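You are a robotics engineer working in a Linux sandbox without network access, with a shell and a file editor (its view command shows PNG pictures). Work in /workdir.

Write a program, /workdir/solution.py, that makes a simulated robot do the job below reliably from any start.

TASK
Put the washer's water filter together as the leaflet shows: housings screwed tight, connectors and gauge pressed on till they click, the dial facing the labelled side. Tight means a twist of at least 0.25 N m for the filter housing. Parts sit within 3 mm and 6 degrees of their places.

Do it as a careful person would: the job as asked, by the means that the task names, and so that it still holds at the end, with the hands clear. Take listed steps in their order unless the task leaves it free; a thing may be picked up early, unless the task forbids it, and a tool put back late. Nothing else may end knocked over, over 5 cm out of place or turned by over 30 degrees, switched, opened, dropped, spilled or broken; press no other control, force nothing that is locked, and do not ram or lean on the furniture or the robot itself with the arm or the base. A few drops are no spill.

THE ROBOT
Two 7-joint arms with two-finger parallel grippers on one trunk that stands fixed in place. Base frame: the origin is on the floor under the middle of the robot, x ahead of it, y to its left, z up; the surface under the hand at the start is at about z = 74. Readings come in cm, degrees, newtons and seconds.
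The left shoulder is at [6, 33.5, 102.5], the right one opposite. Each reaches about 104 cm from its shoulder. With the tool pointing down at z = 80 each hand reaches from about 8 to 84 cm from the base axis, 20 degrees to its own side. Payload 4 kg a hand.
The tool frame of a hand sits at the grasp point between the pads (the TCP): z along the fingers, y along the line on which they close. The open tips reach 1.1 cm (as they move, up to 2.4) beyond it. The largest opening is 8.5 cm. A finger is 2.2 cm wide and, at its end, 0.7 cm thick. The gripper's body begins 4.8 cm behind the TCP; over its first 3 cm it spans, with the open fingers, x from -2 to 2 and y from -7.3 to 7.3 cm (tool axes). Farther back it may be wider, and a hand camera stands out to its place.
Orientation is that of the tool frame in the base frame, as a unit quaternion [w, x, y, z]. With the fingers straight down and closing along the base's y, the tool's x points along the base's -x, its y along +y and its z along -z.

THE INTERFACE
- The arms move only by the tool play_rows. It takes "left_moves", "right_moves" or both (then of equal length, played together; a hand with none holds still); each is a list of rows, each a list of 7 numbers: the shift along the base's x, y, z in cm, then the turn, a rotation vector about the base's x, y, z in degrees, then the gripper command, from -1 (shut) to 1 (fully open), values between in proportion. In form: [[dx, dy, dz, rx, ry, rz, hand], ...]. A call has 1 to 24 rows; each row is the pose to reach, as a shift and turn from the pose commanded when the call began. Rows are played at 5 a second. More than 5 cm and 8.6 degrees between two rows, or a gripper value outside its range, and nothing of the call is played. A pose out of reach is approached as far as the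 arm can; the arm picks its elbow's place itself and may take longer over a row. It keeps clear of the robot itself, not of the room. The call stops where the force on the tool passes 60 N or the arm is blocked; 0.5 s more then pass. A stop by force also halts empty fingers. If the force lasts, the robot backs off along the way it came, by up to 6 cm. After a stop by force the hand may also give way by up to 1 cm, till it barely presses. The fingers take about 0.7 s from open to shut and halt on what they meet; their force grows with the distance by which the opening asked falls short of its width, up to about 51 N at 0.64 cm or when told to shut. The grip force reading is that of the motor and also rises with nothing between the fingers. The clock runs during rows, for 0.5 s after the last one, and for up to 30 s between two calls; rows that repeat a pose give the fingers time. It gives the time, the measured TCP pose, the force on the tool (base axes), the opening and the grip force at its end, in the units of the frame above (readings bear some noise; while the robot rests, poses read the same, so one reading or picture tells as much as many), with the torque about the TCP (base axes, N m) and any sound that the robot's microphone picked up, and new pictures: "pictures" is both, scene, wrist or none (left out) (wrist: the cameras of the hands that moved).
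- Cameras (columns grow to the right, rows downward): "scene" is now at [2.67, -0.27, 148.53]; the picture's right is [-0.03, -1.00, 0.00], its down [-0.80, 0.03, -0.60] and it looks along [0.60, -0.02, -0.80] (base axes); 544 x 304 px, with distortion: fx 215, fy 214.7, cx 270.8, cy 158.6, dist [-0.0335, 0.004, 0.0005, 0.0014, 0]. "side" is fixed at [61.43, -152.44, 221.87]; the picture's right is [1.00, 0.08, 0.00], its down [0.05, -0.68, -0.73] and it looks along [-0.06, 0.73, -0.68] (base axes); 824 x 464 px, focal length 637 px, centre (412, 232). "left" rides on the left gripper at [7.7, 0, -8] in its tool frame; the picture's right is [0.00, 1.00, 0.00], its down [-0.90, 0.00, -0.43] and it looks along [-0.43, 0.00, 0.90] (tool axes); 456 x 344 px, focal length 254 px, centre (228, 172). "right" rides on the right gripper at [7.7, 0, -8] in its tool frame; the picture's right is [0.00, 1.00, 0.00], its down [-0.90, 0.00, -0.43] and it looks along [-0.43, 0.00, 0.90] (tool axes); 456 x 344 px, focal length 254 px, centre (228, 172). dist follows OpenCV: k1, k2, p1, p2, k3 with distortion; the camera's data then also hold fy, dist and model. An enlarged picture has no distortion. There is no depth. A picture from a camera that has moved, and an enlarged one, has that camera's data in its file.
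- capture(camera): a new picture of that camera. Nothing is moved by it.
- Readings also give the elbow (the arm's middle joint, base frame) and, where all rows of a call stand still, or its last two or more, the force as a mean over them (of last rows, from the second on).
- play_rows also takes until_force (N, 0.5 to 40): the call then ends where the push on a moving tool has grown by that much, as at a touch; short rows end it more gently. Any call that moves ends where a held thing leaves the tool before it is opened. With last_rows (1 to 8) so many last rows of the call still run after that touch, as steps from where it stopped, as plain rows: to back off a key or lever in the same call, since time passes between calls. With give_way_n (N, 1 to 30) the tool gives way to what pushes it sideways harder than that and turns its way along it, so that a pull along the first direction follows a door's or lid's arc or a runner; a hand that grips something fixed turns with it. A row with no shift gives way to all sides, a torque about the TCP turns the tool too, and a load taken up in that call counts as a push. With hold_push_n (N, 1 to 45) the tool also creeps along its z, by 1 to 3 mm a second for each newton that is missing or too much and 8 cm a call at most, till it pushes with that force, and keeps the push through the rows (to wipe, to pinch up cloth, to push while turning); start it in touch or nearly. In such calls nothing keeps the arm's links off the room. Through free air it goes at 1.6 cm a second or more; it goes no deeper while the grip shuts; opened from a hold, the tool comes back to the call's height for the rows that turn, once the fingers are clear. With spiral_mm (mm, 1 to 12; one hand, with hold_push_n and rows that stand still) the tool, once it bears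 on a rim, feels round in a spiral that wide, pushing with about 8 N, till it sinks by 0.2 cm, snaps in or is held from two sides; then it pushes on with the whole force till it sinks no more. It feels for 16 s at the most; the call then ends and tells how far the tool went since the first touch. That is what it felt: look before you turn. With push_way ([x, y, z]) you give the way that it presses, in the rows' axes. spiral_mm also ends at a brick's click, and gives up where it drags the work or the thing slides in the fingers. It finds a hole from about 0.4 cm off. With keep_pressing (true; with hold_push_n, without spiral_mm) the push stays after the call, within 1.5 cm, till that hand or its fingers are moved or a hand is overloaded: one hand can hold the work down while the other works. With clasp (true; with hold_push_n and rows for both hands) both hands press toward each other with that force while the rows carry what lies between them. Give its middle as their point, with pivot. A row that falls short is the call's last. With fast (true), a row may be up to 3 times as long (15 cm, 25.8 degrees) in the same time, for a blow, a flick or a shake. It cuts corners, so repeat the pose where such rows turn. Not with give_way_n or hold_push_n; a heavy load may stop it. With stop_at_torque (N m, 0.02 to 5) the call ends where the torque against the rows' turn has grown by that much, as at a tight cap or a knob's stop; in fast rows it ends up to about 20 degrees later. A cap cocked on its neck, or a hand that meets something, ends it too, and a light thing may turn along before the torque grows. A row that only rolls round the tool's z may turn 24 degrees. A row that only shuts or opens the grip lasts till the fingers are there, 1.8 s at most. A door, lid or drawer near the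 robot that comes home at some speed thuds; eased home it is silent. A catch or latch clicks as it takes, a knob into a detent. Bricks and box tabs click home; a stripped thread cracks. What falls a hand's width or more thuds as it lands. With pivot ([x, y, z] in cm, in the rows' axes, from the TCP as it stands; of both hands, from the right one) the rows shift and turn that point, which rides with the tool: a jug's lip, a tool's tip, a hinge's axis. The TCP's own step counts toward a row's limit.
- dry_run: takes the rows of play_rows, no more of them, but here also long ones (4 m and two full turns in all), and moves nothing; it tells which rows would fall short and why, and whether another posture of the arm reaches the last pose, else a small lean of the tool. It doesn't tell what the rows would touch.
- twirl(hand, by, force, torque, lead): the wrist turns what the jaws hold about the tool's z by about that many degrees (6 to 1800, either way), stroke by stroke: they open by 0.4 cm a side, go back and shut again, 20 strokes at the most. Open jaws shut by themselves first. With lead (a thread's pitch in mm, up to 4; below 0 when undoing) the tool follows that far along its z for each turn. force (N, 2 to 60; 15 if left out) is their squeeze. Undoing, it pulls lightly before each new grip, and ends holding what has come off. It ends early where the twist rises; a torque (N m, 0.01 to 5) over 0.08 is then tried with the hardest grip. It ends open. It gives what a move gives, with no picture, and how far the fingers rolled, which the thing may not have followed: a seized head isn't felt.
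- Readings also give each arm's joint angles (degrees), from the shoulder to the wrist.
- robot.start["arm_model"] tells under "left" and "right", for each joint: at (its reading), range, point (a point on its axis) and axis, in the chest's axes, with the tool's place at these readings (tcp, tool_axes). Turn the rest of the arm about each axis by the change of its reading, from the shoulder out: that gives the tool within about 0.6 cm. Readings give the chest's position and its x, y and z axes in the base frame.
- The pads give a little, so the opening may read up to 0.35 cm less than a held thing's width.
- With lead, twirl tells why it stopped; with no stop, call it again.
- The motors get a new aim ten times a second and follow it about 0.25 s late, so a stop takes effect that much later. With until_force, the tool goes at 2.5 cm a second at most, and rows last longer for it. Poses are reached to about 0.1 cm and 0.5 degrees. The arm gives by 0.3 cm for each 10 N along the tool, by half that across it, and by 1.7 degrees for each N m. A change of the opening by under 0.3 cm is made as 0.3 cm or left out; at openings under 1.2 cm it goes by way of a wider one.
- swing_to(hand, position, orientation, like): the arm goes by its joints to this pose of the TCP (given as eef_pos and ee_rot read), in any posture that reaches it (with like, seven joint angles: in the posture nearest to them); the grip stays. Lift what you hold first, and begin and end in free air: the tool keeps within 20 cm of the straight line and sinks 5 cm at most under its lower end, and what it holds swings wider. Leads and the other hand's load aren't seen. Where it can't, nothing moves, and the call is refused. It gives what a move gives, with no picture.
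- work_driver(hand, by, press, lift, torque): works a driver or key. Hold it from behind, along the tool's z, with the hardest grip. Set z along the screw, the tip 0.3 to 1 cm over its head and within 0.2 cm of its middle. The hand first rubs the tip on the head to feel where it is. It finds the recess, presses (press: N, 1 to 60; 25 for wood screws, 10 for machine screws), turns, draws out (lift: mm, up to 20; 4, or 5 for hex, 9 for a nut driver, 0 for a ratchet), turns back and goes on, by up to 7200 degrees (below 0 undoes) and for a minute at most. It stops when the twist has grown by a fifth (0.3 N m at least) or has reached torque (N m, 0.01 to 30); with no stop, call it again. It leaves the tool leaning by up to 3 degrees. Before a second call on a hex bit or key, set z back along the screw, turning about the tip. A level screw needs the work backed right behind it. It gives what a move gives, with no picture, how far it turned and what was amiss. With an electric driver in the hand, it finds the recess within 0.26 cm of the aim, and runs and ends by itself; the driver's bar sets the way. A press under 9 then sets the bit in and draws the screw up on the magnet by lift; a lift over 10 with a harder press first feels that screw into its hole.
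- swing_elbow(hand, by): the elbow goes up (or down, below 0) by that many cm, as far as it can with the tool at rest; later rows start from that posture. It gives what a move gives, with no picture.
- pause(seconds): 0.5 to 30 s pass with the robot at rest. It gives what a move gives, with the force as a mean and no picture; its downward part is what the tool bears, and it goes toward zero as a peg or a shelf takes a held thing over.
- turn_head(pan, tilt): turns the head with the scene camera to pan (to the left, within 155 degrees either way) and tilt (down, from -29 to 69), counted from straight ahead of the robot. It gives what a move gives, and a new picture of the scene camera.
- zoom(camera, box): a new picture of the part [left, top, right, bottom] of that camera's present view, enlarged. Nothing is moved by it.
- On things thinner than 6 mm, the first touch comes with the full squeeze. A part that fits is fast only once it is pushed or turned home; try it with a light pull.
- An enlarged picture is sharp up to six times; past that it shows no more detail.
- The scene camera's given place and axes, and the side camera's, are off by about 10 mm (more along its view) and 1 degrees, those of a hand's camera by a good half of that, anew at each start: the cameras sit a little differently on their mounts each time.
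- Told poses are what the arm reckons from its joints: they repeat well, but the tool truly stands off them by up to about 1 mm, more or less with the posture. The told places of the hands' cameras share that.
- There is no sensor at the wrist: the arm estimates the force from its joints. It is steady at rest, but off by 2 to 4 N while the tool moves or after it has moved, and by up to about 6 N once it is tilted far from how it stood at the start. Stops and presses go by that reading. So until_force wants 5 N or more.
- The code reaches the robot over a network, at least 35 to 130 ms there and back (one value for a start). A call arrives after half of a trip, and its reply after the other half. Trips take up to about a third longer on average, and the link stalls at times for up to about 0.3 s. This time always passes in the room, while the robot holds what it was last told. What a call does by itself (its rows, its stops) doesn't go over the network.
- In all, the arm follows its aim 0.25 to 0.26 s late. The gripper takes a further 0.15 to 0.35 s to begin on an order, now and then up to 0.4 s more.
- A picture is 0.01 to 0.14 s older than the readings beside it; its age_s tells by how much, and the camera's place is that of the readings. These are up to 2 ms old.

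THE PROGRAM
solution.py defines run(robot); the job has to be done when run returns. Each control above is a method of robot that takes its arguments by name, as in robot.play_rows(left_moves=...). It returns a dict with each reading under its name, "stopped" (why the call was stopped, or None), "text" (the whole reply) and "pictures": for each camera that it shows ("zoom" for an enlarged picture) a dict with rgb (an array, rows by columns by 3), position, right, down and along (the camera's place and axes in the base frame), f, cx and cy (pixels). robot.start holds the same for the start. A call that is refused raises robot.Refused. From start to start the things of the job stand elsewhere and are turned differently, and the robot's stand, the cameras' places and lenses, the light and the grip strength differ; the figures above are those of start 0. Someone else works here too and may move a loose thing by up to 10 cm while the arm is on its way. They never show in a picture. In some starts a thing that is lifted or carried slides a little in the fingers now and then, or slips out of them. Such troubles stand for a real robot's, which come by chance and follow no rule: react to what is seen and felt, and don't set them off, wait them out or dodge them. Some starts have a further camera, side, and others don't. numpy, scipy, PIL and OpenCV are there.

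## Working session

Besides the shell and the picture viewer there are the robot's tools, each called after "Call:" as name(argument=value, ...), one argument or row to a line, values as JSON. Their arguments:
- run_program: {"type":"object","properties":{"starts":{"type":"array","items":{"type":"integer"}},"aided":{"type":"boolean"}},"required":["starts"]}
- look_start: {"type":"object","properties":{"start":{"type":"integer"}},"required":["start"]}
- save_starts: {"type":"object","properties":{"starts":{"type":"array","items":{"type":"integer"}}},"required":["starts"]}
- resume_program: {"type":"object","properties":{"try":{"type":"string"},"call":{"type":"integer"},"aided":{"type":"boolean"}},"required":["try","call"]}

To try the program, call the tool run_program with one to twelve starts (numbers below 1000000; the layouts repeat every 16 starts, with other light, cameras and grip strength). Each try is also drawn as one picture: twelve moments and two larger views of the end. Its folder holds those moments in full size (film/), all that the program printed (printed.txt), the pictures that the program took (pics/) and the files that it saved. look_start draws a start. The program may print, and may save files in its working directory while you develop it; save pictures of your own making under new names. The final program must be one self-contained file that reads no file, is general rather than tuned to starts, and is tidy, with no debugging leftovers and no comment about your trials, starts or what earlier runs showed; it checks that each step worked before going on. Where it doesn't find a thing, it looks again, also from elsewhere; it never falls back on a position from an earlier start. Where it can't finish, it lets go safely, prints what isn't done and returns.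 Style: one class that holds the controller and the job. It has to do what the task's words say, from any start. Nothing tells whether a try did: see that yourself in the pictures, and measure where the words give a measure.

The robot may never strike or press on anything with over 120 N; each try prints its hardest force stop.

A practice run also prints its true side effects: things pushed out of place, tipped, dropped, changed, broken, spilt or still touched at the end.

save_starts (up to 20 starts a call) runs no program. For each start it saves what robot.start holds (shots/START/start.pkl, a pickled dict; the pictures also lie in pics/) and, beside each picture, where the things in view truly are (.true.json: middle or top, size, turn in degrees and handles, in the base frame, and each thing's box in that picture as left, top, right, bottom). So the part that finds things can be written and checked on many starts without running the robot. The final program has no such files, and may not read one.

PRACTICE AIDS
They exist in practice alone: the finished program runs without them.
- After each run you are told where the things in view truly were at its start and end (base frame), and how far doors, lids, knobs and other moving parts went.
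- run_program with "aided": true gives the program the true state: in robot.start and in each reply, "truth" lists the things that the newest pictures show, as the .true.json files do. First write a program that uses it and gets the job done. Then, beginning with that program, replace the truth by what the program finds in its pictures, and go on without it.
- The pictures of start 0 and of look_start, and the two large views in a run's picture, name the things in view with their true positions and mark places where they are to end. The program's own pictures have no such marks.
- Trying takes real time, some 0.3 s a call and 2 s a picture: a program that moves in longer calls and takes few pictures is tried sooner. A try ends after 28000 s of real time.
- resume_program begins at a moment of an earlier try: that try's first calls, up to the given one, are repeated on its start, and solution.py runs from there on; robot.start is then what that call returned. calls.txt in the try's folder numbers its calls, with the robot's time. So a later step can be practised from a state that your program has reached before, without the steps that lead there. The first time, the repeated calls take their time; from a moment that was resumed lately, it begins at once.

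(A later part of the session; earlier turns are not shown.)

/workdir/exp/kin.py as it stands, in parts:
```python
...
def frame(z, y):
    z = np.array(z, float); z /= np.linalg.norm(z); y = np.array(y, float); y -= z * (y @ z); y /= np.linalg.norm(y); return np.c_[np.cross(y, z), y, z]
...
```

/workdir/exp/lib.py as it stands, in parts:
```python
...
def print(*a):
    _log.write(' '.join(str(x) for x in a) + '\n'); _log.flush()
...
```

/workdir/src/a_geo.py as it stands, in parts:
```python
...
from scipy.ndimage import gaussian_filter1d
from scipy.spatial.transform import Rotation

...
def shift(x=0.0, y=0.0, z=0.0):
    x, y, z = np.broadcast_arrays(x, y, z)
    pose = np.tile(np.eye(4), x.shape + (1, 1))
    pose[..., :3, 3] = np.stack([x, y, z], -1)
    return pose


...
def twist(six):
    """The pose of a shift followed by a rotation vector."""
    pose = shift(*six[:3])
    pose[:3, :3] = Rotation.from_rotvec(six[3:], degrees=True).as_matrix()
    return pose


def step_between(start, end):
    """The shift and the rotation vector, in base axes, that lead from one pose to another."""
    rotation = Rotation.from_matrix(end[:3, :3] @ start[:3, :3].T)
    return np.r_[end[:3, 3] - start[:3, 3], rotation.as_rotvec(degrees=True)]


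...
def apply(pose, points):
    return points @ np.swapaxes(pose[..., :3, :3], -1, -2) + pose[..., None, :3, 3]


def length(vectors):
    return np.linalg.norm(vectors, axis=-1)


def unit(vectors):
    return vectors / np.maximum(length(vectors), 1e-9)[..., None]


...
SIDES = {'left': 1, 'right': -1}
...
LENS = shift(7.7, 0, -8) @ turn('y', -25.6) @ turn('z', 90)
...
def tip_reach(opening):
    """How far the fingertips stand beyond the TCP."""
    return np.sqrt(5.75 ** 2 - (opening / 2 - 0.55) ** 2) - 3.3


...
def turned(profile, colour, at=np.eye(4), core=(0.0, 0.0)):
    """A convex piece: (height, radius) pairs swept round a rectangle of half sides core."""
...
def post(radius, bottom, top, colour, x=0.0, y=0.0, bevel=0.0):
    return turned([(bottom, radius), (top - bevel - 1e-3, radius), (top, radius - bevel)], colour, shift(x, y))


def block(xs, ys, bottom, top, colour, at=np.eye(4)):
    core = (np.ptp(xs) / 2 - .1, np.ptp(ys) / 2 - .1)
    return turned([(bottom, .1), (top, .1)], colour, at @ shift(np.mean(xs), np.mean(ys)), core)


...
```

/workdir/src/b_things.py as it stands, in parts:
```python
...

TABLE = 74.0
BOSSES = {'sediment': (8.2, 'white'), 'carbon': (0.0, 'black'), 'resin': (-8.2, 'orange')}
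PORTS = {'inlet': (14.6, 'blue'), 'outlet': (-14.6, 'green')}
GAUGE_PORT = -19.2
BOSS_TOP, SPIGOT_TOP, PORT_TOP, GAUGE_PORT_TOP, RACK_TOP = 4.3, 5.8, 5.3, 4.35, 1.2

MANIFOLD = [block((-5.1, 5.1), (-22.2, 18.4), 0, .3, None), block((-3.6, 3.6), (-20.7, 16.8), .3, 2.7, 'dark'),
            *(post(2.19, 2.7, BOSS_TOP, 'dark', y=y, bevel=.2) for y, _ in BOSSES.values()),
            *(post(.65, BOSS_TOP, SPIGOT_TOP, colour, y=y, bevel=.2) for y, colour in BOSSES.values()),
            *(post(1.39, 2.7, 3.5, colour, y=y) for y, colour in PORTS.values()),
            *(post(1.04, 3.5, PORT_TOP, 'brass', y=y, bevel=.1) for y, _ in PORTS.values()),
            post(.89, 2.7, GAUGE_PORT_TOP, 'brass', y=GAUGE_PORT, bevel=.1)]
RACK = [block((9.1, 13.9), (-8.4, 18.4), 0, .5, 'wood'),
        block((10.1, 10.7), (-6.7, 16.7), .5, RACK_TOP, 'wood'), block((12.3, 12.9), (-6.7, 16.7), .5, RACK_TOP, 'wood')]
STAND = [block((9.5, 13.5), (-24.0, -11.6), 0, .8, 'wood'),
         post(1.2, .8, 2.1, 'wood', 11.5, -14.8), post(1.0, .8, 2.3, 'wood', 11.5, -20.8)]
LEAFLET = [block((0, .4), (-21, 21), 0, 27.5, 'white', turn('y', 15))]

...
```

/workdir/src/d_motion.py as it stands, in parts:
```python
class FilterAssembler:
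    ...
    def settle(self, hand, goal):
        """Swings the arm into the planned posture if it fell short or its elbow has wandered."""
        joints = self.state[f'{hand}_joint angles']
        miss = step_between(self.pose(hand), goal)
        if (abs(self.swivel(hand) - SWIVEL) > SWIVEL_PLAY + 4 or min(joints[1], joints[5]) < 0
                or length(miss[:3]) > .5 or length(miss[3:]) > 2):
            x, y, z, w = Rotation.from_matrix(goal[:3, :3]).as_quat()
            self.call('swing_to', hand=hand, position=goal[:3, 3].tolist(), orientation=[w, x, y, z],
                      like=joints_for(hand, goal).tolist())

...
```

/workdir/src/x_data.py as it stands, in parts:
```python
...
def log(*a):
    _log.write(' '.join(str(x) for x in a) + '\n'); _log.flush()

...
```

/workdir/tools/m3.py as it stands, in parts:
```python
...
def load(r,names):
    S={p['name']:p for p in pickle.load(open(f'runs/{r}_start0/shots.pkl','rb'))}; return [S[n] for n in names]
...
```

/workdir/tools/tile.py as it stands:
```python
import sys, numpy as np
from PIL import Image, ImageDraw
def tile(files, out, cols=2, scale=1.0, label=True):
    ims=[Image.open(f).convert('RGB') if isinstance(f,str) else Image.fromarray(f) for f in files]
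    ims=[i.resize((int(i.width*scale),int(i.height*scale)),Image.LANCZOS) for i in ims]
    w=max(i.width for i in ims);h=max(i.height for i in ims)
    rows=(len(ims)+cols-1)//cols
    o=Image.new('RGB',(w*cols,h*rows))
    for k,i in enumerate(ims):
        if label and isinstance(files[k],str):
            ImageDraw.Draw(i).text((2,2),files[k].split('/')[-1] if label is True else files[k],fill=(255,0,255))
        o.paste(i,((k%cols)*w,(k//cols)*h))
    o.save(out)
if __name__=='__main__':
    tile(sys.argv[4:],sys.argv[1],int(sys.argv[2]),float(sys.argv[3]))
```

View /workdir/view/a.png

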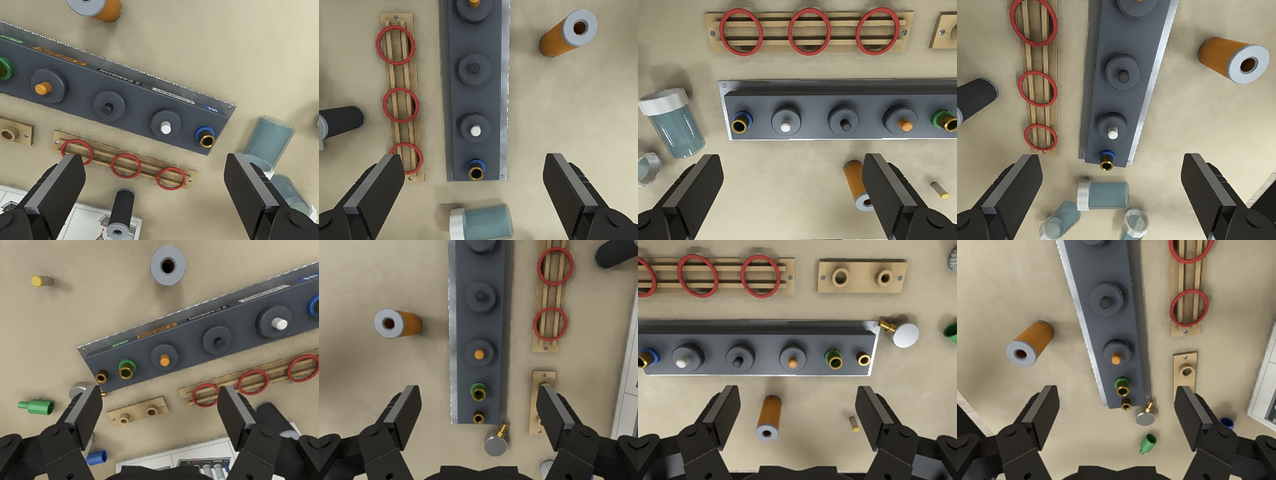

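```bash
cd /workdir; cat > src/c_sight.py <<'E'


# ------------------------------------------------------------------------------------ sight
# A view holds a picture in multiples of the table's colour, which takes out exposure and
# colour cast. A colour is the mean and spread of log(red/green), log(blue/green), log(green).

COLOURS = {
    'table': ((0.0, -0.02, -0.1), (.04, .06, .3)),
    'wood': ((.14, -.18, -.2), (.05, .1, .35)),
    'dark': ((-.13, .3, -.75), (.06, .12, .35)),
    'black': ((-.08, .22, -1.1), (.06, .12, .35)),
    'white': ((-.06, .17, .1), (.05, .09, .25)),
    'grey': ((-.1, .27, -.1), (.06, .12, .3)),
    'teal': ((-.28, .3, -.2), (.08, .09, .25)),
    'red': ((.9, .2, -1.0), (.25, .15, .35)),
    'orange': ((.4, -.6, -.5), (.1, .25, .35)),
    'yellow': ((.04, -.7, -.05), (.06, .25, .25)),
    'brass': ((.17, -.7, -.4), (.08, .3, .45)),
    'green': ((-.6, -.25, -.3), (.18, .15, .35)),
    'blue': ((-.65, .8, -.5), (.2, .2, .35))}
CONTRASTS = np.array([[.25, 1.0, .5], [.25, -1.0, .5], [.25, 0.0, -1.0]], np.float32)


def camera_pose(picture):
    pose = shift(*picture['position'])
    pose[:3, :3] = Rotation.from_matrix(np.array([picture[axis] for axis in ('right', 'down', 'along')]).T).as_matrix()
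    return pose


def make_view(picture, camera, things):
    """The view of an undistorted picture, taken from the given camera pose."""
    view = SimpleNamespace(camera=camera, focal=picture['f'], centre=np.array([picture['cx'], picture['cy']]) - .5,
                           rgb=picture['rgb'].astype(np.float32), hidden=np.zeros(picture['rgb'].shape[:2], bool))
    pixels = np.argwhere(~cover(view, things))[::23]
    places = on_level(view, pixels[:, ::-1], TABLE)
    bare = pixels[np.all((places[:, :2] > WORK_AREA[0]) & (places[:, :2] < WORK_AREA[1]), 1)]
    view.rgb /= np.median(view.rgb[tuple((bare if len(bare) > 50 else pixels).T)], 0) + 1e-3
    return view


def project(view, points):
    local = (points - view.camera[:3, 3]) @ view.camera[:3, :3]
    return local[..., :2] / np.maximum(local[..., 2:], 1.0) * view.focal + view.centre


def on_level(view, pixels, height):
    """Where the pixels' rays meet a level plane."""
    rays = np.insert((pixels - view.centre) / view.focal, 2, 1, -1) @ view.camera[:3, :3].T
    return view.camera[:3, 3] + rays * (height - view.camera[2, 3]) / np.minimum(rays[..., 2:], -.05)


def pixels_per_cm(view, point):
    return view.focal / max((point - view.camera[:3, 3]) @ view.camera[:3, 2], 1.0)


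def reframe(view, corner, size, scale):
    """The view's picture from a corner on, scaled; what lies outside it counts as hidden."""
    warp = np.c_[np.eye(2), -np.asarray(corner)] * scale
    rgb = cv2.GaussianBlur(view.rgb, (0, 0), .45 / scale) if scale < .8 else view.rgb
    size = tuple(int(side) for side in size)
    return SimpleNamespace(camera=view.camera, focal=view.focal * scale, centre=(view.centre - corner) * scale,
                           rgb=cv2.warpAffine(rgb, warp, size, borderMode=cv2.BORDER_REPLICATE),
                           hidden=cv2.warpAffine(view.hidden.astype(np.uint8), warp, size, borderValue=1) > 0)


def draw(view, pieces, pose):
    """Numbers each pixel by the piece that shows there, from 1; also gives the corners on each outline."""
    eye = (view.camera[:3, 3] - pose[:3, 3]) @ pose[:3, 2]
    labels, outlines = np.zeros(view.hidden.shape, np.uint8), {}
    for k in sorted(range(len(pieces)), key=lambda k: -round(abs(pieces[k].middle[2] - eye), 3)):
        pixels = project(view, apply(pose, pieces[k].corners))
        hull = cv2.convexHull(pixels.astype(np.float32), returnPoints=False)[:, 0]
        cv2.fillConvexPoly(labels, np.round(pixels[hull] * 16).astype(np.int32), k + 1, shift=4)
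        outlines[k] = pieces[k].corners[hull]
    return labels, outlines


def cover(view, things):
    """The pixels on or next to the things."""
    labels = np.zeros(view.hidden.shape, np.uint8)
    for thing in things:
        labels |= draw(view, thing.pieces, thing.pose)[0]
    return cv2.dilate(labels, np.ones((5, 5))) > 0


def colour_chances(view):
    """For each colour, how likely each pixel is to show it rather than the table or a fixture."""
    red, green, blue = np.moveaxis(np.log(view.rgb + .06) - np.log(1.06), -1, 0)
    shade = np.stack([red - green, blue - green, green], -1)
    fits = {name: (1 + np.sum(((shade - mean) / spread) ** 2, -1) / 6) ** -5 for name, (mean, spread) in COLOURS.items()}
    return {name: (fit / (fit + 1e-3 + sum(fits[other] for other in RIVALS[name])) * ~view.hidden).astype(np.float32)
            for name, fit in fits.items()}


def edge_directions(channels, sharp):
    """Twice the direction of the edge at each pixel, as a vector no longer than 1."""
    across, down = (cv2.Sobel(channels, cv2.CV_32F, *order) / 8 for order in ((1, 0), (0, 1)))
    doubled = np.stack([np.sum(across ** 2 - down ** 2, -1), 2 * np.sum(across * down, -1)], -1)
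    return doubled / (np.sum(across ** 2 + down ** 2, -1, keepdims=True) + sharp ** 2)


def outline(view, pieces, pose):
    """Visible points on the pieces' outlines, in the thing's frame, with their outward normals in the picture."""
    labels, outlines = draw(view, pieces, pose)
    labels[view.hidden] = 0
    labels[[0, 1, -2, -1]] = labels[:, [0, 1, -2, -1]] = 0
    points, normals = [], []
    for k, corners in outlines.items():
        corners = np.vstack([corners, corners[:1]])
        sides = np.diff(project(view, apply(pose, corners)), axis=0)
        run = np.r_[0, np.cumsum(length(sides))]
        stations = np.linspace(0, run[-1], int(np.clip(run[-1] / 3, 12, 150)), endpoint=False)
        along = np.stack([np.interp(stations, run, column) for column in corners.T], -1)
        outward = unit(sides)[np.searchsorted(run[:-1], stations, 'right') - 1, ::-1] * (1, -1)
        inside = np.round(project(view, apply(pose, along)) - outward).astype(int)
        visible = labels[tuple(np.clip(inside[:, ::-1], 0, np.array(labels.shape) - 1).T)] == k + 1
        points.append(along[visible])
        normals.append(outward[visible])
    return np.vstack(points), np.vstack(normals)


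def nearest_edges(contrasts, pixels, normals, width):
    """How far along its normal each pixel's best edge lies, and how much that edge is to be trusted."""
    offsets = np.arange(-width - 1.5, width + 1.6, .5)
    places = pixels[:, None] + normals[:, None] * offsets[:, None]
    sideways = normals[:, None, ::-1] * (1, -1)
    profile = sum(cv2.remap(contrasts, (places + k * sideways).astype(np.float32), None, cv2.INTER_LINEAR,
                            borderMode=cv2.BORDER_REPLICATE) for k in (-1, 0, 1)) / 3
    slope = 2 * length(gaussian_filter1d(profile, 1.3, axis=1, order=1, mode='nearest'))
    before, here, after = slope[:, :-2], slope[:, 1:-1], slope[:, 2:]
    peaks = np.sqrt(here) * ((here >= before) & (here >= after)) * np.exp(-(offsets[1:-1] / width) ** 2)
    best = np.arange(len(pixels)), peaks.argmax(1)
    fraction = (before - after)[best] / np.minimum((before - 2 * here + after)[best], -1e-6)
    return offsets[1:-1][best[1]] + .25 * fraction.clip(-1, 1), np.minimum(here[best] / .04, 1) * (peaks[best] > 0)


def fit(view, pieces, pose, frame, play, widths=(.4, .3, .2, .14, .1, .1)):
    """Moves a pose till its outlines lie on the picture's edges; play is its freedom in the given frame."""
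    contrasts = view.rgb @ CONTRASTS
    scale = pixels_per_cm(view, frame[:3, 3])
    inner, change = np.linalg.inv(frame) @ pose, np.zeros(6)
    for width in widths:
        pose = frame @ twist(change) @ inner
        points, normals = outline(view, pieces, pose)
        if len(points) < 12:
            break
        pixels = project(view, apply(pose, points))
        reach = max(width * scale, 1.5)
        offsets, trust = nearest_edges(contrasts, pixels, normals, reach)
        slopes = np.stack([np.sum((project(view, apply(frame @ twist(change + nudge) @ inner, points)) - pixels)
                                  * normals, -1) for nudge in np.eye(6) * 1e-3], -1) * 1e3
        step, prior = np.zeros(6), 1 / np.square(play)
        for _ in range(8):
            weights = trust / (1 + ((offsets - slopes @ step) / (reach / 3)) ** 2) / (.05 * scale + .5) ** 2
            step = np.linalg.solve(slopes.T * weights @ slopes + np.diag(prior),
                                   slopes.T * weights @ offsets - prior * change)
        change = change + step
    return frame @ twist(change) @ inner
E
python3 - <<'E'
s=open('/workdir/src/b_things.py').read()
s=s.replace("TABLE = 74.0\n","TABLE = 74.0\nWORK_AREA = np.array([[24.0, -60.0], [100.0, 60.0]])\n")
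open('/workdir/src/b_things.py','w').write(s)
E
cat > tools/dev.py <<'E'
import pickle,sys,glob,time,os
os.chdir('/workdir'); sys.path.insert(0,'/workdir/tools')
from tile import tile
for f in sorted(glob.glob('/workdir/src/[a-w]_*.py')):
    if 'only' in globals() and os.path.basename(f)[0] not in only: continue
    exec(open(f).read(),globals())
np.set_printoptions(precision=2,suppress=True,linewidth=200)
RUNS=sorted(glob.glob('runs/017*'))+['runs/016_start6']
def shots(d): return pickle.load(open(d+'/shots.pkl','rb'))
def overlay(view,items,k=2,box=None):
    im=cv2.resize((view.rgb*np.array([185,170,140])).clip(0,255).astype(np.uint8),None,fx=k,fy=k,interpolation=cv2.INTER_CUBIC)
    h=cv2.resize(view.hidden.astype(np.uint8),im.shape[1::-1],interpolation=cv2.INTER_NEAREST)>0
    im[h,2]=255
    for pieces,pose in items:
        P,n=outline(view,pieces,pose)
        for u in project(view,apply(pose,P)): cv2.circle(im,tuple((((u+.5)*k-.5)*8).astype(int)),6,(255,0,255),-1,cv2.LINE_AA,3)
    if box is not None:
        c,r=box; u,v=(project(view,np.array(c))*k).astype(int); im=cv2.getRectSubPix(im,(r,r),(float(u),float(v)))
    return im
E
cat > /tmp/v.py <<'E'
only='abc'
exec(open('/workdir/tools/dev.py').read())
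for d in RUNS[:7]:
    S=shots(d)
    for h in SIDES:
        s=[s for s in S if s['name']=='cal1' and s['cam']==h][0]
        print(d[-2:],h,step_between(LENS,np.linalg.inv(s[h+'_pose'])@camera_pose(s)))
E
python3 /tmp/v.py
```

```text
16 left [-0.01  0.04  0.1  -0.    0.16  0.01]
16 right [ 0.05 -0.14  0.01  0.05  0.06 -0.08]
17 left [-0.05  0.03  0.12  0.03  0.02  0.05]
17 right [ 0.07 -0.06  0.01 -0.04  0.13 -0.04]
18 left [-0.04  0.05  0.08  0.01  0.08  0.06]
18 right [ 0.05 -0.1   0.02  0.01  0.16 -0.08]
19 left [ 0.01  0.03  0.08 -0.12  0.08  0.05]
19 right [ 0.02 -0.1   0.03 -0.    0.09  0.  ]
20 left [-0.16  0.03  0.43  0.01  0.07  0.12]
20 right [ 0.   -0.16  0.05 -0.12  0.11  0.03]
23 left [-0.03 -0.02  0.04 -0.   -0.01 -0.09]
23 right [ 0.01 -0.12  0.04  0.06  0.21 -0.04]
24 left [ 0.01 -0.01 -0.03  0.05  0.15 -0.19]
24 right [ 0.03 -0.12  0.02 -0.03  0.24 -0.04]
```

```bash
cd /workdir; python3 - <<'E'
s=open('src/c_sight.py').read()
s=s.replace("""    return {name: (fit / (fit + 1e-3 + sum(fits[other] for other in RIVALS[name])) * ~view.hidden).astype(np.float32)
            for name, fit in fits.items()}""","""    background = fits['table'] + fits['wood'] + 2e-3
    return {name: (fit / (fit + background) * ~view.hidden).astype(np.float32) for name, fit in fits.items()}""")
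s+='''

def extent(pieces):
    """The middle of a thing and its radius about that."""
    corners = np.vstack([piece.corners for piece in pieces])
    middle = (corners.min(0) + corners.max(0)) / 2
    return middle, length(corners - middle).max()


def search(view, pieces, poses, span):
    """Slides each pose level by up to span; gives the best likeness to the picture (up to 1) and its pose."""
    middle, radius = extent(pieces)
    place = apply(poses[0], middle[None])[0]
    fineness = max(24 / radius, 4)
    scale = fineness / pixels_per_cm(view, place)
    half, slide = int(1.3 * radius * fineness) + 5, int(span * fineness)
    window = reframe(view, project(view, place) - (half + slide) / scale, [2 * (half + slide)] * 2, scale)
    stencil = reframe(window, np.full(2, slide), [2 * half] * 2, 1)
    chances = colour_chances(window)
    edges = edge_directions(window.rgb @ CONTRASTS, .02) * ~window.hidden[..., None]
    colours = sorted({piece.colour for piece in pieces} - {None})
    seen = np.dstack([edges, *(chances[colour] for colour in colours)]).astype(np.float32)
    best = -1.0, poses[0]
    for pose in poses:
        labels = draw(stencil, pieces, pose)[0]
        around = (cv2.dilate(labels, np.ones((7, 7))) > 0) & (labels == 0)
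        areas = [np.isin(labels, [k + 1 for k, piece in enumerate(pieces) if piece.colour == colour])
                 for colour in colours]
        shares = np.sqrt([area.sum() for area in areas]) + 1e-3
        lines = edge_directions(cv2.GaussianBlur(np.dstack([labels > 0, *areas]).astype(np.float32), (0, 0), .6), .2)
        wanted = np.dstack([lines / (length(lines).sum() + 1e-3) * .6]
                           + [(area / max(area.sum(), 1) - .7 * around / around.sum()) * share / shares.sum() * .6
                              for area, share in zip(areas, shares)]).astype(np.float32)
        scores = sum(cv2.matchTemplate(seen[..., k], wanted[..., k], cv2.TM_CCORR) for k in range(seen.shape[2]))
        _, score, _, peak = cv2.minMaxLoc(scores)
        if score > best[0]:
            here = apply(pose, middle[None])[0]
            best = score, shift(*on_level(window, project(window, here) + peak - slide, here[2]) - here) @ pose
    return best
'''
open('src/c_sight.py','w').write(s)
s=open('src/b_things.py').read()
s+='''

def fingers(opening):
    """The two fingers, in the tool frame."""
    half, tip = opening / 2, tip_reach(opening)
    return [block((-1.2, 1.2), (side * half, side * (half + thick)), tip - 8, tip - back, None)
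            for side in (-1, 1) for back, thick in ((0, .8), (1.2, 1.4), (3.5, 3.5))]
'''
open('src/b_things.py','w').write(s)
E
cat > /tmp/cal.py <<'E'
only='abc'
exec(open('/workdir/tools/dev.py').read())
FIX=MANIFOLD+RACK+STAND
out=[]
for d in RUNS[int(sys.argv[1]):int(sys.argv[2])]:
    S=shots(d)
    for s in S:
        if 'cal' not in s['name']: continue
        h=s['cam']; M=shift(*s['M'])
        F=SimpleNamespace(pieces=fingers(s[h+'_width']),pose=s[h+'_pose'])
        t=time.time()
        v=make_view(s,camera_pose(s),[F,SimpleNamespace(pieces=FIX,pose=M)]); v.hidden=cover(v,[F])
        sc,P=search(v,MANIFOLD,[M],3); t1=time.time()
        c=on_level(v,v.centre,77); 
        P2=fit(v,MANIFOLD,P,shift(*c),(1,1,1,1.5,1.5,1.5),(.6,.5,.4,.3,.2,.14,.1,.1))
        print(d[-2:],h[0],s['name'],round(sc,2),step_between(M,P)[:3],step_between(M,P2),round(t1-t,2),round(time.time()-t1,2))
        if s['name'] in('cal1','cal2'): out.append(overlay(v,[(FIX,P2)]))
tile(out[:4],'view/a.png',2,.8)
E
python3 /tmp/cal.py 6 8
```

```text
24 l cal0 0.72 [-0.17 -0.29  0.  ] [-0.24 -0.34  0.61  0.22 -1.52  0.46] 0.06 0.03
24 l cal1 0.57 [ 0.25 -0.    0.  ] [ 0.28 -0.3   0.76  0.46  0.62  0.41] 0.06 0.03
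24 l cal2 0.75 [0.28 0.29 0.  ] [ 0.64  0.32  0.61  0.32 -0.89  0.35] 0.06 0.03
24 l cal3 0.41 [0.25 0.04 0.  ] [ 0.37 -0.41  0.47  0.44  0.52  0.41] 0.06 0.03
24 r cal0 0.7 [-0.52  0.12  0.  ] [ 0.16 -0.05 -1.46  0.29 -0.76 -0.2 ] 0.06 0.03
24 r cal1 0.58 [-0.01  0.72  0.  ] [-0.02  0.65 -0.82  0.45 -0.18 -0.23] 0.06 0.03
24 r cal2 0.74 [0.82 0.16 0.  ] [ 0.15  0.08 -1.28  1.19 -1.18 -0.55] 0.06 0.03
24 r cal3 0.43 [0.1  0.49 0.  ] [-0.07 -0.1  -1.31  0.57  0.03 -0.23] 0.06 0.03
25 l cal0 0.77 [-0.26 -0.06  0.  ] [-0.24 -0.2   0.2   0.16 -0.94  0.17] 0.06 0.03
25 l cal1 0.58 [-0.  0.  0.] [-0.04 -0.23  0.41 -0.27  0.87  0.03] 0.06 0.03
25 l cal2 0.8 [0.28 0.04 0.  ] [ 0.31  0.01  0.29 -0.09 -1.07 -0.02] 0.06 0.03
25 r cal0 0.78 [-0.77  0.19  0.  ] [-0.71  0.31 -0.01  0.06 -0.71 -0.1 ] 0.06 0.03
25 r cal1 0.61 [-0.    0.48  0.  ] [-0.04  0.84  0.23  0.06  0.48  0.03] 0.06 0.03
25 r cal2 0.82 [ 0.82 -0.09  0.  ] [ 0.93 -0.08 -0.   -0.8  -1.17  0.26] 0.06 0.03
25 r cal3 0.46 [0.1  0.49 0.  ] [ 0.16  0.81 -0.07  0.2   0.35 -0.11] 0.06 0.03
```

View /workdir/view/a.png

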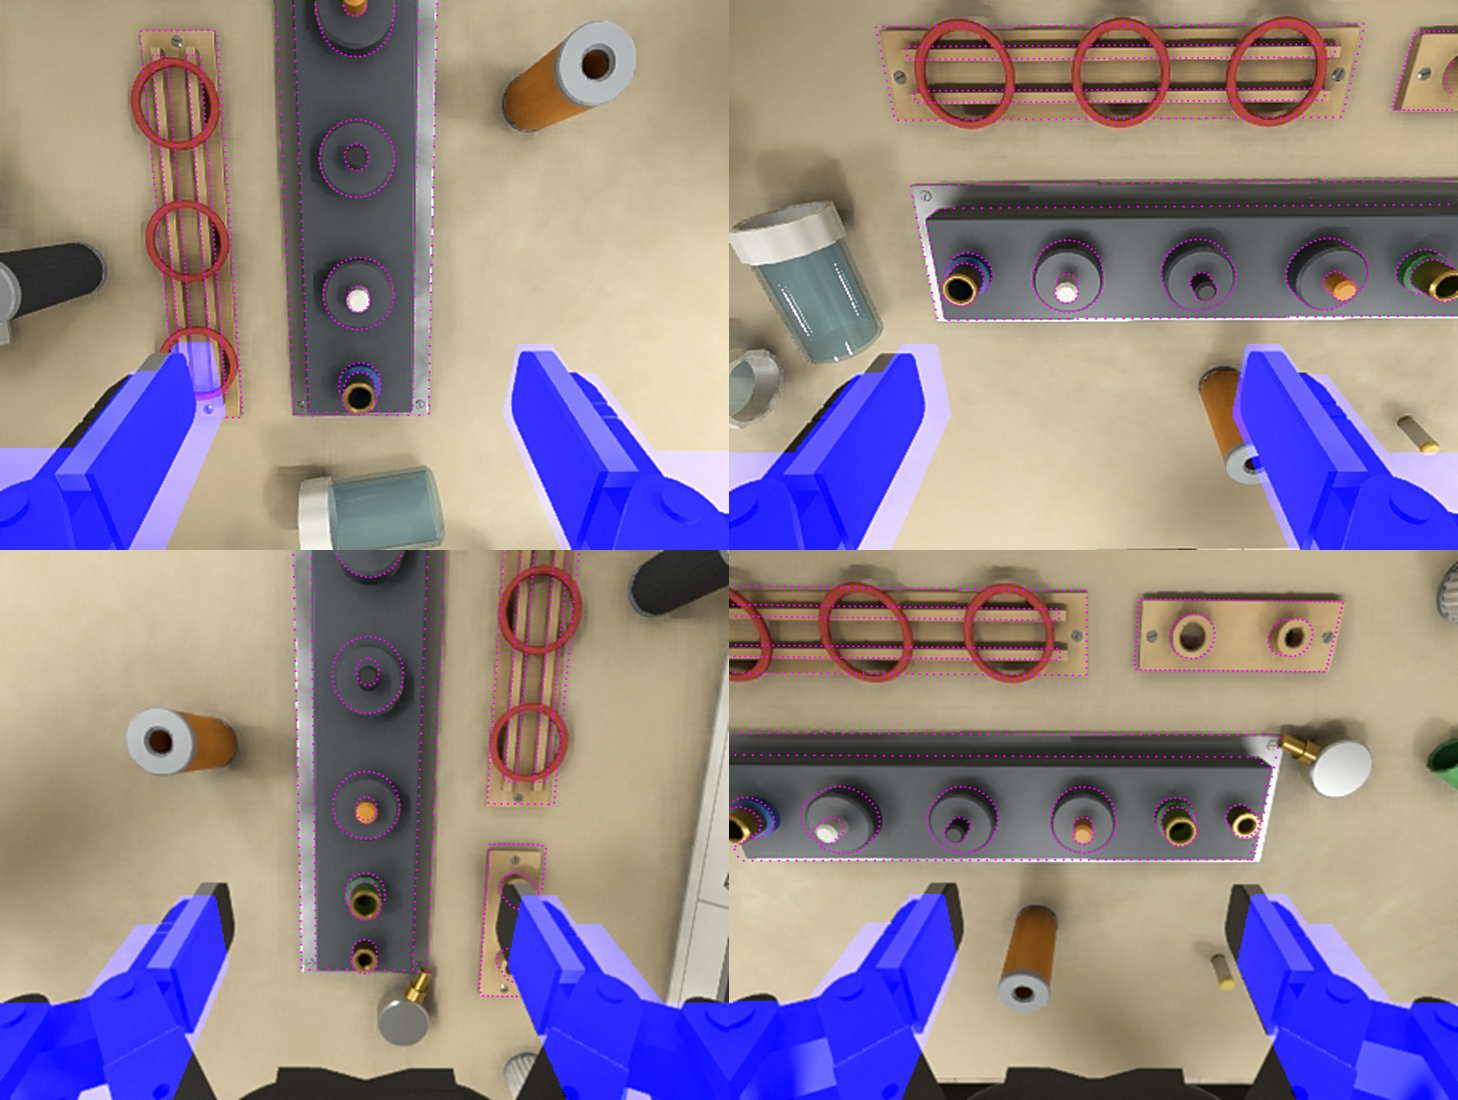

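```bash
cd /workdir; cat > tools/dims.py <<'E'
only='abc'
exec(open('/workdir/tools/dev.py').read())
D0=dict(px=5.1,py0=-22.2,py1=18.4,pt=.3,bx=3.6,by0=-20.7,by1=16.8,bt=2.7,bb=.1,br=2.19,bz=4.3,sr=.65,sz=5.8,cr=1.39,cz=3.5,pr=1.04,pz=5.3,gr=.89,gz=4.35,gy=-19.2,
  rx0=9.1,rx1=13.9,ry0=-8.4,ry1=18.4,rt=.5,a0=10.1,a1=10.7,a2=12.3,a3=12.9,ay0=-6.7,ay1=16.7,sx0=9.5,sx1=13.5,sy0=-24,sy1=-11.6,st=.8,k1r=1.2,k1z=2.1,k2r=1.,k2z=2.3)
def blk(xs,ys,b,t,c,bev=0):
    core=(np.ptp(xs)/2-.1-bev,np.ptp(ys)/2-.1-bev)
    return turned([(b,.1+bev),(t-bev-1e-3,.1+bev),(t,.1)],c,shift(np.mean(xs),np.mean(ys)),core)
def model(D):
    g=SimpleNamespace(**D)
    return [blk((-g.px,g.px),(g.py0,g.py1),0,g.pt,None),blk((-g.bx,g.bx),(g.by0,g.by1),g.pt,g.bt,'dark',g.bb),
      *(post(g.br,g.bt,g.bz,'dark',y=y,bevel=.2) for y,_ in BOSSES.values()),*(post(g.sr,g.bz,g.sz,c,y=y,bevel=.2) for y,c in BOSSES.values()),
      *(post(g.cr,g.bt,g.cz,c,y=y) for y,c in PORTS.values()),*(post(g.pr,g.cz,g.pz,'brass',y=y,bevel=.1) for y,c in PORTS.values()),post(g.gr,g.bt,g.gz,'brass',y=g.gy,bevel=.1),
      blk((g.rx0,g.rx1),(g.ry0,g.ry1),0,g.rt,'wood'),blk((g.a0,g.a1),(g.ay0,g.ay1),g.rt,1.2,'wood'),blk((g.a2,g.a3),(g.ay0,g.ay1),g.rt,1.2,'wood'),
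      blk((g.sx0,g.sx1),(g.sy0,g.sy1),0,g.st,'wood'),post(g.k1r,g.st,g.k1z,'wood',11.5,-14.8),post(g.k2r,g.st,g.k2z,'wood',11.5,-20.8)]
def samples(view,pieces,pose):
    labels,_=draw(view,pieces,pose); labels[view.hidden]=0; labels[[0,1,-2,-1]]=labels[:,[0,1,-2,-1]]=0
    A,B,T,N,K=[],[],[],[],[]; base=0
    for k,p in enumerate(pieces):
        uv=project(view,apply(pose,p.corners)); h=cv2.convexHull(uv.astype(np.float32),returnPoints=False)[:,0]; h=np.r_[h,h[0]]
        sd=np.diff(uv[h],axis=0); run=np.r_[0,np.cumsum(length(sd))]; st=np.linspace(0,run[-1],int(np.clip(run[-1]/3,12,150)),endpoint=False)
        i=np.searchsorted(run[:-1],st,'right')-1; t=((st-run[i])/np.maximum(length(sd)[i],1e-9))[:,None]; n=unit(sd)[i,::-1]*(1,-1)
        ins=np.round(uv[h[i]]*(1-t)+uv[h[i+1]]*t-n).astype(int); ok=labels[tuple(np.clip(ins[:,::-1],0,np.array(labels.shape)-1).T)]==k+1
        A+=[h[i][ok]+base];B+=[h[i+1][ok]+base];T+=[t[ok]];N+=[n[ok]];K+=[np.full(ok.sum(),k)]; base+=len(p.corners)
    return [np.concatenate(x) for x in (A,B,T,N,K)]
if __name__=='__main__':
  groups=[]
  for d in RUNS:
    S=shots(d)
    for h in SIDES:
        V=[]
        for s in S:
            if 'cal' in s['name'] and s['cam']==h:
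                M=shift(*np.round(s['M'])); F=SimpleNamespace(pieces=fingers(8.0),pose=s[h+'_pose'])
                v=make_view(s,camera_pose(s),[F,SimpleNamespace(pieces=MANIFOLD+RACK+STAND,pose=M)]); v.hidden=cover(v,[F]); v.told=v.camera; v.M=M; v.con=v.rgb@CONTRASTS
                P=fit(v,MANIFOLD,search(v,MANIFOLD,[M],3)[1],shift(*on_level(v,v.centre,77)),(1,1,1,1.5,1.5,1.5),(.6,.5,.4,.3,.2,.14,.1,.1))
                v.c=step_between(np.eye(4),np.linalg.inv(v.told)@M@np.linalg.inv(P)@v.told); V.append(v)
        groups.append(SimpleNamespace(d=d,h=h,V=V,c=np.mean([v.c for v in V],0)))
  D=dict(D0); keys=list(D); nk=len(keys)
  for w in (.4,.3,.25,.2,.15,.12,.1,.1):
    pcs=model(D); X=np.vstack([p.corners for p in pcs]); dX=[(np.vstack([p.corners for p in model({**D,k:D[k]+1e-3})])-X)*1e3 for k in keys]
    H=np.eye(nk)/.2**2; b=-np.array([D[k]-D0[k] for k in keys])/.2**2; back=[]; stats=[]
    for g in groups:
        Js,rs,ws=[],[],[]; n=len(g.V)
        for i,v in enumerate(g.V):
            v.e=getattr(v,'e',np.zeros(3)); cam=lambda c:shift(*v.e)@v.told@twist(c)
            v.camera=cam(g.c); a,b_,t,N,K=samples(v,pcs,v.M); mix=lambda X:X[a]*(1-t)+X[b_]*t; P=apply(v.M,mix(X)); uv=project(v,P)
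            sc=v.focal/27; off,tr=nearest_edges(v.con,uv,N,max(w*sc,1.5)); dn=lambda u:np.sum((u-uv)*N,1)*1e3
            Jw=np.stack([dn(project(v,P+e*1e-3)) for e in np.eye(3)],1); J=np.zeros((len(P),nk+6+3*n))
            J[:,:nk]=np.stack([np.sum(Jw*mix(x),1) for x in dX],1); J[:,nk+6+3*i:nk+9+3*i]=-Jw
            for j in range(6): v.camera=cam(g.c+np.eye(6)[j]*1e-3); J[:,nk+j]=dn(project(v,P))
            v.camera=cam(g.c); Js+=[J];rs+=[off];ws+=[tr/(1+(off/(max(w*sc,1.5)/2.5))**2)/1.0]; stats.append(np.c_[K,off/sc,tr])
        J,r,W=np.vstack(Js),np.concatenate(rs),np.concatenate(ws); A=J.T*W@J; y=J.T*W@r
        pr=np.r_[np.full(6,1.),np.full(3*n,1/.03**2)]; A[nk:,nk:]+=np.diag(pr); y[nk:]-=pr*np.r_[g.c,np.concatenate([v.e for v in g.V])]
        Ai=np.linalg.inv(A[nk:,nk:]); H+=A[:nk,:nk]-A[:nk,nk:]@Ai@A[nk:,:nk]; b+=y[:nk]-A[:nk,nk:]@Ai@y[nk:]; back.append((Ai,A[nk:,:nk],y[nk:]))
    dx=np.linalg.solve(H,b)*(w<.35)
    for k,x in zip(keys,dx): D[k]+=x
    for g,(Ai,C,y) in zip(groups,back):
        z=Ai@(y-C@dx); g.c=g.c+z[:6]
        for i,v in enumerate(g.V): v.e=v.e+z[6+3*i:9+3*i]
  print({k:round(float(x),2) for k,x in D.items()})
  st=np.vstack(stats)
  for k in range(len(pcs)): m=st[st[:,0]==k]; print(k,len(m),np.median(m[:,1]).round(3),np.median(abs(m[:,1])).round(3),m[:,2].mean().round(2),end=' | ')
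  print()
  for g in groups: print(g.d[-2:],g.h[0],g.c,np.abs([v.e for v in g.V]).max(0))
  pickle.dump({(g.d,g.h):g.c for g in groups},open('view/cams.pkl','wb'))
E
time python3 tools/dims.py
```

```text
{'px': 5.2, 'py0': -22.46, 'py1': 18.47, 'pt': 0.29, 'bx': 3.61, 'by0': -20.86, 'by1': 16.93, 'bt': 2.76, 'bb': 0.0, 'br': 2.2, 'bz': 4.31, 'sr': 0.64, 'sz': 5.82, 'cr': 1.4, 'cz': 3.51, 'pr': 1.02, 'pz': 5.33, 'gr': 0.87, 'gz': 4.39, 'gy': -19.18, 'rx0': 9.11, 'rx1': 13.84, 'ry0': -8.44, 'ry1': 18.47, 'rt': 0.44, 'a0': 10.09, 'a1': 10.67, 'a2': 12.3, 'a3': 12.88, 'ay0': -6.63, 'ay1': 16.42, 'sx0': 9.51, 'sx1': 13.47, 'sy0': -24.14, 'sy1': -11.82, 'st': 0.77, 'k1r': 1.17, 'k1z': 2.02, 'k2r': 0.98, 'k2z': 2.29}
0 7037 0.003 0.023 1.0 | 1 10279 -0.004 0.045 0.9 | 2 3813 -0.002 0.033 0.8 | 3 4981 0.009 0.04 0.69 | 4 4489 0.003 0.035 0.75 | 5 1326 0.011 0.021 0.99 | 6 1742 -0.002 0.014 0.96 | 7 1666 -0.005 0.016 1.0 | 8 1172 -0.004 0.022 1.0 | 9 1495 0.003 0.018 1.0 | 10 1330 -0.008 0.023 1.0 | 11 1760 0.005 0.016 1.0 | 12 1040 0.001 0.02 1.0 | 13 10692 0.002 0.035 0.99 | 14 11531 0.0 0.02 0.97 | 15 10785 0.001 0.019 0.95 | 16 4798 -0.002 0.019 0.99 | 17 1520 -0.0 0.022 0.91 | 18 647 0.002 0.024 0.89 | 
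16 l [-0.19 -0.18 -0.38 -0.14 -0.41 -0.55] [0.04 0.04 0.03]
16 r [ 0.12 -0.33  0.56 -0.22 -0.15 -0.18] [0.03 0.03 0.02]
17 l [ 0.27 -0.08  0.23  0.4   0.07 -0.99] [0.06 0.07 0.03]
17 r [ 0.05 -0.22  1.07  0.21 -0.34  0.49] [0.05 0.07 0.02]
18 l [-0.07  0.09 -0.64  0.14 -0.47  0.18] [0.04 0.06 0.02]
18 r [-0.4   0.29  0.83  0.01  0.04 -0.36] [0.05 0.07 0.03]
19 l [-0.95 -0.78 -1.11  0.95 -0.33 -0.2 ] [0.04 0.04 0.01]
19 r [-0.3  -0.31 -0.03 -0.49 -0.07  0.09] [0.05 0.06 0.01]
20 l [-0.23 -0.81 -1.57 -1.29  0.58 -0.01] [0.06 0.04 0.06]
20 r [ 0.62 -0.41 -0.14 -0.68 -0.04 -0.65] [0.07 0.05 0.05]
23 l [-0.11  0.04 -0.46 -0.06 -0.39  0.27] [0.05 0.07 0.02]
23 r [-0.65  0.18  0.9   0.3   0.3   0.11] [0.02 0.01 0.01]
24 l [ 0.31  0.35  0.72  0.34 -0.1   0.39] [0.04 0.06 0.04]
24 r [ 0.05  0.34 -1.4  -0.57  0.01 -0.27] [0.03 0.03 0.02]
25 l [ 0.13  0.03  0.29 -0.3  -0.23 -0.  ] [0.08 0.07 0.02]
25 r [ 0.03  0.66  0.27 -0.26 -0.11 -0.11] [0.02 0.01 0.02]
26 l [-0.35  0.49  1.19 -0.18  0.36 -0.38] [0.11 0.06 0.03]
26 r [ 0.27 -0.01  1.09 -0.39 -0.59 -0.02] [0.1  0.08 0.04]
28 l [-0.11 -0.5  -1.23 -0.37  0.04 -0.12] [0.06 0.03 0.02]
28 r [ 0.52 -0.01 -1.06 -0.34  0.01  0.48] [0.04 0.06 0.04]
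29 l [-0.03 -0.25  0.36 -0.23  0.06 -0.4 ] [0.04 0.05 0.01]
29 r [-0.08  0.05  0.15 -0.79 -0.19 -0.28] [0.07 0.07 0.01]
31 l [-0.67 -0.08  0.51  0.57 -0.2  -0.34] [0.13 0.09 0.04]
31 r [-0.03  0.65 -0.46 -0.31  0.34 -0.27] [0.04 0.06 0.03]
t6 l [ 0.26 -0.71  0.69 -0.44  0.38 -0.13] [0.07 0.04 0.02]
t6 r [ 0.1   0.03 -0.5   0.49  0.12  0.08] [0.06 0.05 0.02]
real	0m16.845s
user	0m23.621s
sys	0m0.520s
```

```bash
cd /workdir; python3 - <<'E'
s=open('src/b_things.py').read()
a=s.index("MANIFOLD = ["); b=s.index("LEAFLET =")
s=s[:a]+'''MANIFOLD = [block((-5.2, 5.2), (-22.5, 18.5), 0, .3, None), block((-3.6, 3.6), (-20.9, 16.9), .3, 2.65, 'dark'),
            block((-3.6, 3.6), (-20.9, 16.9), 2.65, 2.7, 'dark'),
            *(post(2.2, 2.7, BOSS_TOP, 'dark', y=y, bevel=.2) for y, _ in BOSSES.values()),
            *(post(.65, BOSS_TOP, SPIGOT_TOP, colour, y=y, bevel=.2) for y, colour in BOSSES.values()),
            *(post(1.4, 2.7, 3.5, colour, y=y) for y, colour in PORTS.values()),
            *(post(1.03, 3.5, PORT_TOP, 'brass', y=y, bevel=.1) for y, _ in PORTS.values()),
            post(.88, 2.7, GAUGE_PORT_TOP, 'brass', y=GAUGE_PORT, bevel=.1)]
RACK = [block((9.12, 13.86), (-8.45, 18.45), 0, .45, 'wood'),
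        block((10.1, 10.68), (-6.6, 16.5), .45, RACK_TOP, 'wood'), block((12.3, 12.88), (-6.6, 16.5), .45, RACK_TOP, 'wood')]
STAND = [block((9.5, 13.5), (-24.1, -11.8), 0, .8, 'wood'),
         post(1.18, .8, 2.05, 'wood', 11.5, -14.8), post(1.0, .8, 2.3, 'wood', 11.5, -20.8)]
'''+s[b:]
open('src/b_things.py','w').write(s)
s=open('src/a_geo.py').read()
s=s.replace("from scipy.spatial","from scipy.optimize import least_squares\nfrom scipy.spatial")
open('src/a_geo.py','w').write(s)
E
cat >> src/c_sight.py <<'E'


def calibrate(sightings):
    """A hand camera's mounting error and the manifold's pose, from pairs of told camera pose and pose seen from it."""
    def misfit(values):
        error, manifold = twist(values[:6]), twist(np.r_[values[6:9], 0, 0, values[9]])
        misses = []
        for told, seen in sightings:
            looked_at = told[:3, 3] + told[:3, 2] * (seen[2, 3] - told[2, 3]) / told[2, 2]
            around = looked_at + 6 * np.vstack([np.eye(3)[:2], -np.eye(3)[:2]])
            misses.append(apply(told @ error @ np.linalg.inv(told) @ seen @ np.linalg.inv(manifold), around) - around)
        return np.r_[np.ravel(misses) / .1, values[:6], (values[8] - TABLE) / .1]
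    start = np.r_[np.zeros(6), step_between(np.eye(4), sightings[0][1])[[0, 1, 2, 5]]]
    result = least_squares(misfit, start, loss='soft_l1')
    return twist(result.x[:6]), twist(np.r_[result.x[6:9], 0, 0, result.x[9]]), np.abs(result.fun[:-7]).max() * .1
E
cat > /tmp/cal.py <<'E'
only='abc'
exec(open('/workdir/tools/dev.py').read())
FIX=MANIFOLD+RACK+STAND
C=pickle.load(open('view/cams.pkl','rb'))
for name,pcs in (('manifold',MANIFOLD),('all',FIX)):
  E=[];Z=[]
  for d in RUNS:
    S=shots(d)
    for h in SIDES:
        sight=[]
        for s in S:
            if 'cal' not in s['name'] or s['cam']!=h: continue
            M=shift(*np.round(s['M']))
            F=SimpleNamespace(pieces=fingers(8.0),pose=s[h+'_pose'])
            v=make_view(s,camera_pose(s),[F,SimpleNamespace(pieces=FIX,pose=M)]); v.hidden=cover(v,[F])
            sc,P=search(v,MANIFOLD,[M],3)
            P2=fit(v,pcs,P,shift(*on_level(v,v.centre,77)),(1,1,1.5,1.5,1.5,1.5),(.7,.6,.5,.4,.3,.2,.14,.1,.1))
            sight.append((v.camera,P2))
        err,Mx,res=calibrate(sight)
        E.append(np.r_[step_between(twist(C[d,h]),err),step_between(M,Mx)[[0,1,2,5]],res])
        if name=='all': print(d[-2:],h[0],len(sight),E[-1])
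  print(name,'mean',np.mean(E,0),'\n std',np.std(E,0))
E
python3 /tmp/cal.py
```

```text
manifold mean [ 0.02 -0.02  0.02 -0.08 -0.03  0.07 -0.02  0.07  0.03 -0.05  0.15] 
 std [0.1  0.07 0.11 0.29 0.15 0.31 0.08 0.2  0.03 0.31 0.29]
16 l 4 [ 0.08  0.02  0.03  0.03 -0.11  0.32 -0.09  0.03  0.   -0.32  0.06]
16 r 4 [-0.02  0.02 -0.01  0.04  0.    0.09 -0.03  0.    0.03 -0.08  0.03]
17 l 4 [ 0.1  -0.01  0.07 -0.06 -0.18  0.37 -0.08  0.07 -0.02 -0.37  0.06]
17 r 4 [-0.21  0.33 -0.15  0.77  0.46 -0.28 -0.14  0.03 -0.01  0.65  0.52]
18 l 3 [-0.04 -0.03  0.04 -0.11  0.08 -0.21  0.02  0.07  0.    0.22  0.03]
18 r 4 [ 0.1  -0.05 -0.06 -0.09 -0.16  0.32  0.09  0.03  0.05 -0.31  0.07]
19 l 4 [ 0.09 -0.1   0.04 -0.18 -0.19  0.6  -0.05  0.03  0.01 -0.61  0.19]
19 r 4 [-0.09  0.02  0.01  0.05  0.1  -0.13 -0.09  0.01  0.02  0.17  0.05]
20 l 4 [ 0.27  0.86  0.3   1.   -0.69 -0.2   0.13  0.36 -0.1   0.    1.52]
20 r 4 [-0.02  0.06  0.02  0.16 -0.03  0.68  0.05  0.05  0.   -0.67  0.09]
23 l 4 [-0.02 -0.    0.03 -0.03  0.07 -0.04 -0.03  0.04  0.01  0.07  0.04]
23 r 4 [ 0.03 -0.06 -0.01 -0.12 -0.08  0.03 -0.02  0.    0.01 -0.05  0.04]
24 l 4 [-0.09 -0.02 -0.02 -0.11  0.17 -0.3   0.05  0.06  0.04  0.36  0.08]
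24 r 4 [ 0.22 -0.05  0.25 -0.1  -0.07 -0.68  0.15 -0.   -0.1   0.5   0.75]
25 l 3 [ 0.03 -0.01  0.03  0.02  0.02 -0.15 -0.06 -0.04 -0.02  0.18  0.04]
25 r 4 [-0.02 -0.02 -0.   -0.05  0.02 -0.05 -0.03 -0.01  0.02  0.05  0.05]
26 l 4 [ 0.13 -0.12  0.05 -0.11 -0.46  0.94 -0.03  0.03 -0.13 -0.99  0.65]
26 r 4 [-0.25  0.4  -0.19  0.86  0.64 -0.1  -0.04  0.01  0.01  0.54  0.5 ]
28 l 4 [ 0.04  0.25  0.13  0.13 -0.21  0.47  0.1   0.2  -0.02 -0.74  0.99]
28 r 4 [-0.01 -0.09  0.1  -0.49  0.28 -0.38  0.21  0.03  0.09  0.24  0.69]
29 l 4 [ 0.09  0.01 -0.    0.06 -0.14  0.32 -0.08 -0.03  0.02 -0.32  0.03]
29 r 4 [-0.01 -0.03 -0.02  0.01 -0.02  0.15 -0.01  0.09  0.01 -0.15  0.05]
31 l 3 [ 0.15 -0.03  0.09 -0.06 -0.19  0.3  -0.18  0.05 -0.02 -0.3   0.04]
31 r 4 [ 0.07 -0.06 -0.04 -0.06 -0.16  0.35  0.05  0.07  0.03 -0.37  0.06]
t6 l 4 [-0.06  0.22 -0.37  0.14  0.   -0.48  0.1   0.07  0.37  0.51  0.46]
t6 r 4 [ 0.02 -0.05 -0.01 -0.16  0.01 -0.13  0.01 -0.06  0.02  0.12  0.11]
all mean [ 0.02  0.06  0.01  0.06 -0.03  0.07 -0.    0.05  0.01 -0.06  0.28] 
 std [0.11 0.21 0.12 0.32 0.25 0.37 0.09 0.08 0.09 0.41 0.37]
```

```bash
cd /workdir; cat > /tmp/cal.py <<'E'
only='abc'
exec(open('/workdir/tools/dev.py').read())
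FIX=MANIFOLD+RACK+STAND
C=pickle.load(open('view/cams.pkl','rb'))
for name,pcs in (('manifold',MANIFOLD),('all',FIX)):
  E=[];Z=[]
  for d in RUNS:
    S=shots(d)
    for h in SIDES:
        V=[]
        for s in S:
            if 'cal' not in s['name'] or s['cam']!=h: continue
            M=shift(*np.round(s['M']))
            F=SimpleNamespace(pieces=fingers(8.0),pose=s[h+'_pose'])
            v=make_view(s,camera_pose(s),[F,SimpleNamespace(pieces=FIX,pose=M)]); v.hidden=cover(v,[F]); v.told=v.camera; V.append(v)
        V=[V[2],V[0],V[1]]+V[3:]
        err=np.eye(4); Mx=M@shift(1.5,-1); sight={}
        for k in list(range(len(V)))*2:
            v=V[k]; v.camera=v.told@err
            P=search(v,MANIFOLD,[Mx@shift(z=z) for z in ((-1,0,1) if not sight else (0,))],3)[1] if k not in sight else Mx
            P=fit(v,pcs,P,shift(*on_level(v,v.centre,77)),(1,1,1,1,1,1),(.5,.5,.4,.4,.3,.2,.14,.1,.1))
            sight[k]=v.told,v.told@np.linalg.inv(v.camera)@P
            err,Mx,res=calibrate(list(sight.values()))
        E.append(np.r_[step_between(twist(C[d,h]),err),step_between(M,Mx)[[0,1,2,5]],res])
        if res>.12: print(d[-2:],h[0],len(sight),E[-1])
  print(name,'mean',np.mean(E,0),'\n std',np.std(E,0))
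E
python3 /tmp/cal.py
```

```text
18 l 3 [-0.09 -0.13  0.08 -0.33  0.14 -0.14  0.06  0.09 -0.01  0.19  0.14]
20 l 4 [ 0.3   0.83 -0.24  1.34 -0.86  0.17 -0.08  0.13  0.02 -0.74  0.17]
24 r 4 [ 0.06 -0.07  0.03 -0.16 -0.06 -0.05  0.02 -0.02 -0.    0.04  0.13]
28 l 4 [-0.01  0.04 -0.01  0.11 -0.05  0.21  0.04 -0.01  0.01 -0.19  0.13]
28 r 4 [ 0.01 -0.   -0.04 -0.    0.05 -0.4  -0.02  0.04  0.04  0.39  0.16]
t6 r 4 [ 0.05 -0.03 -0.01 -0.12 -0.03 -0.2   0.01 -0.06  0.03  0.17  0.12]
manifold mean [ 0.02  0.01 -0.01  0.01 -0.05  0.09 -0.01  0.03  0.02 -0.1   0.09] 
 std [0.08 0.18 0.07 0.31 0.2  0.29 0.06 0.04 0.03 0.32 0.03]
20 l 4 [ 0.31  1.02  0.18  1.63 -0.55  0.17 -0.31  0.19 -0.04 -0.8   0.55]
all mean [ 0.02  0.02  0.    0.03 -0.05  0.1  -0.03  0.03  0.02 -0.12  0.07] 
 std [0.09 0.2  0.05 0.33 0.16 0.27 0.08 0.05 0.03 0.32 0.1 ]
```

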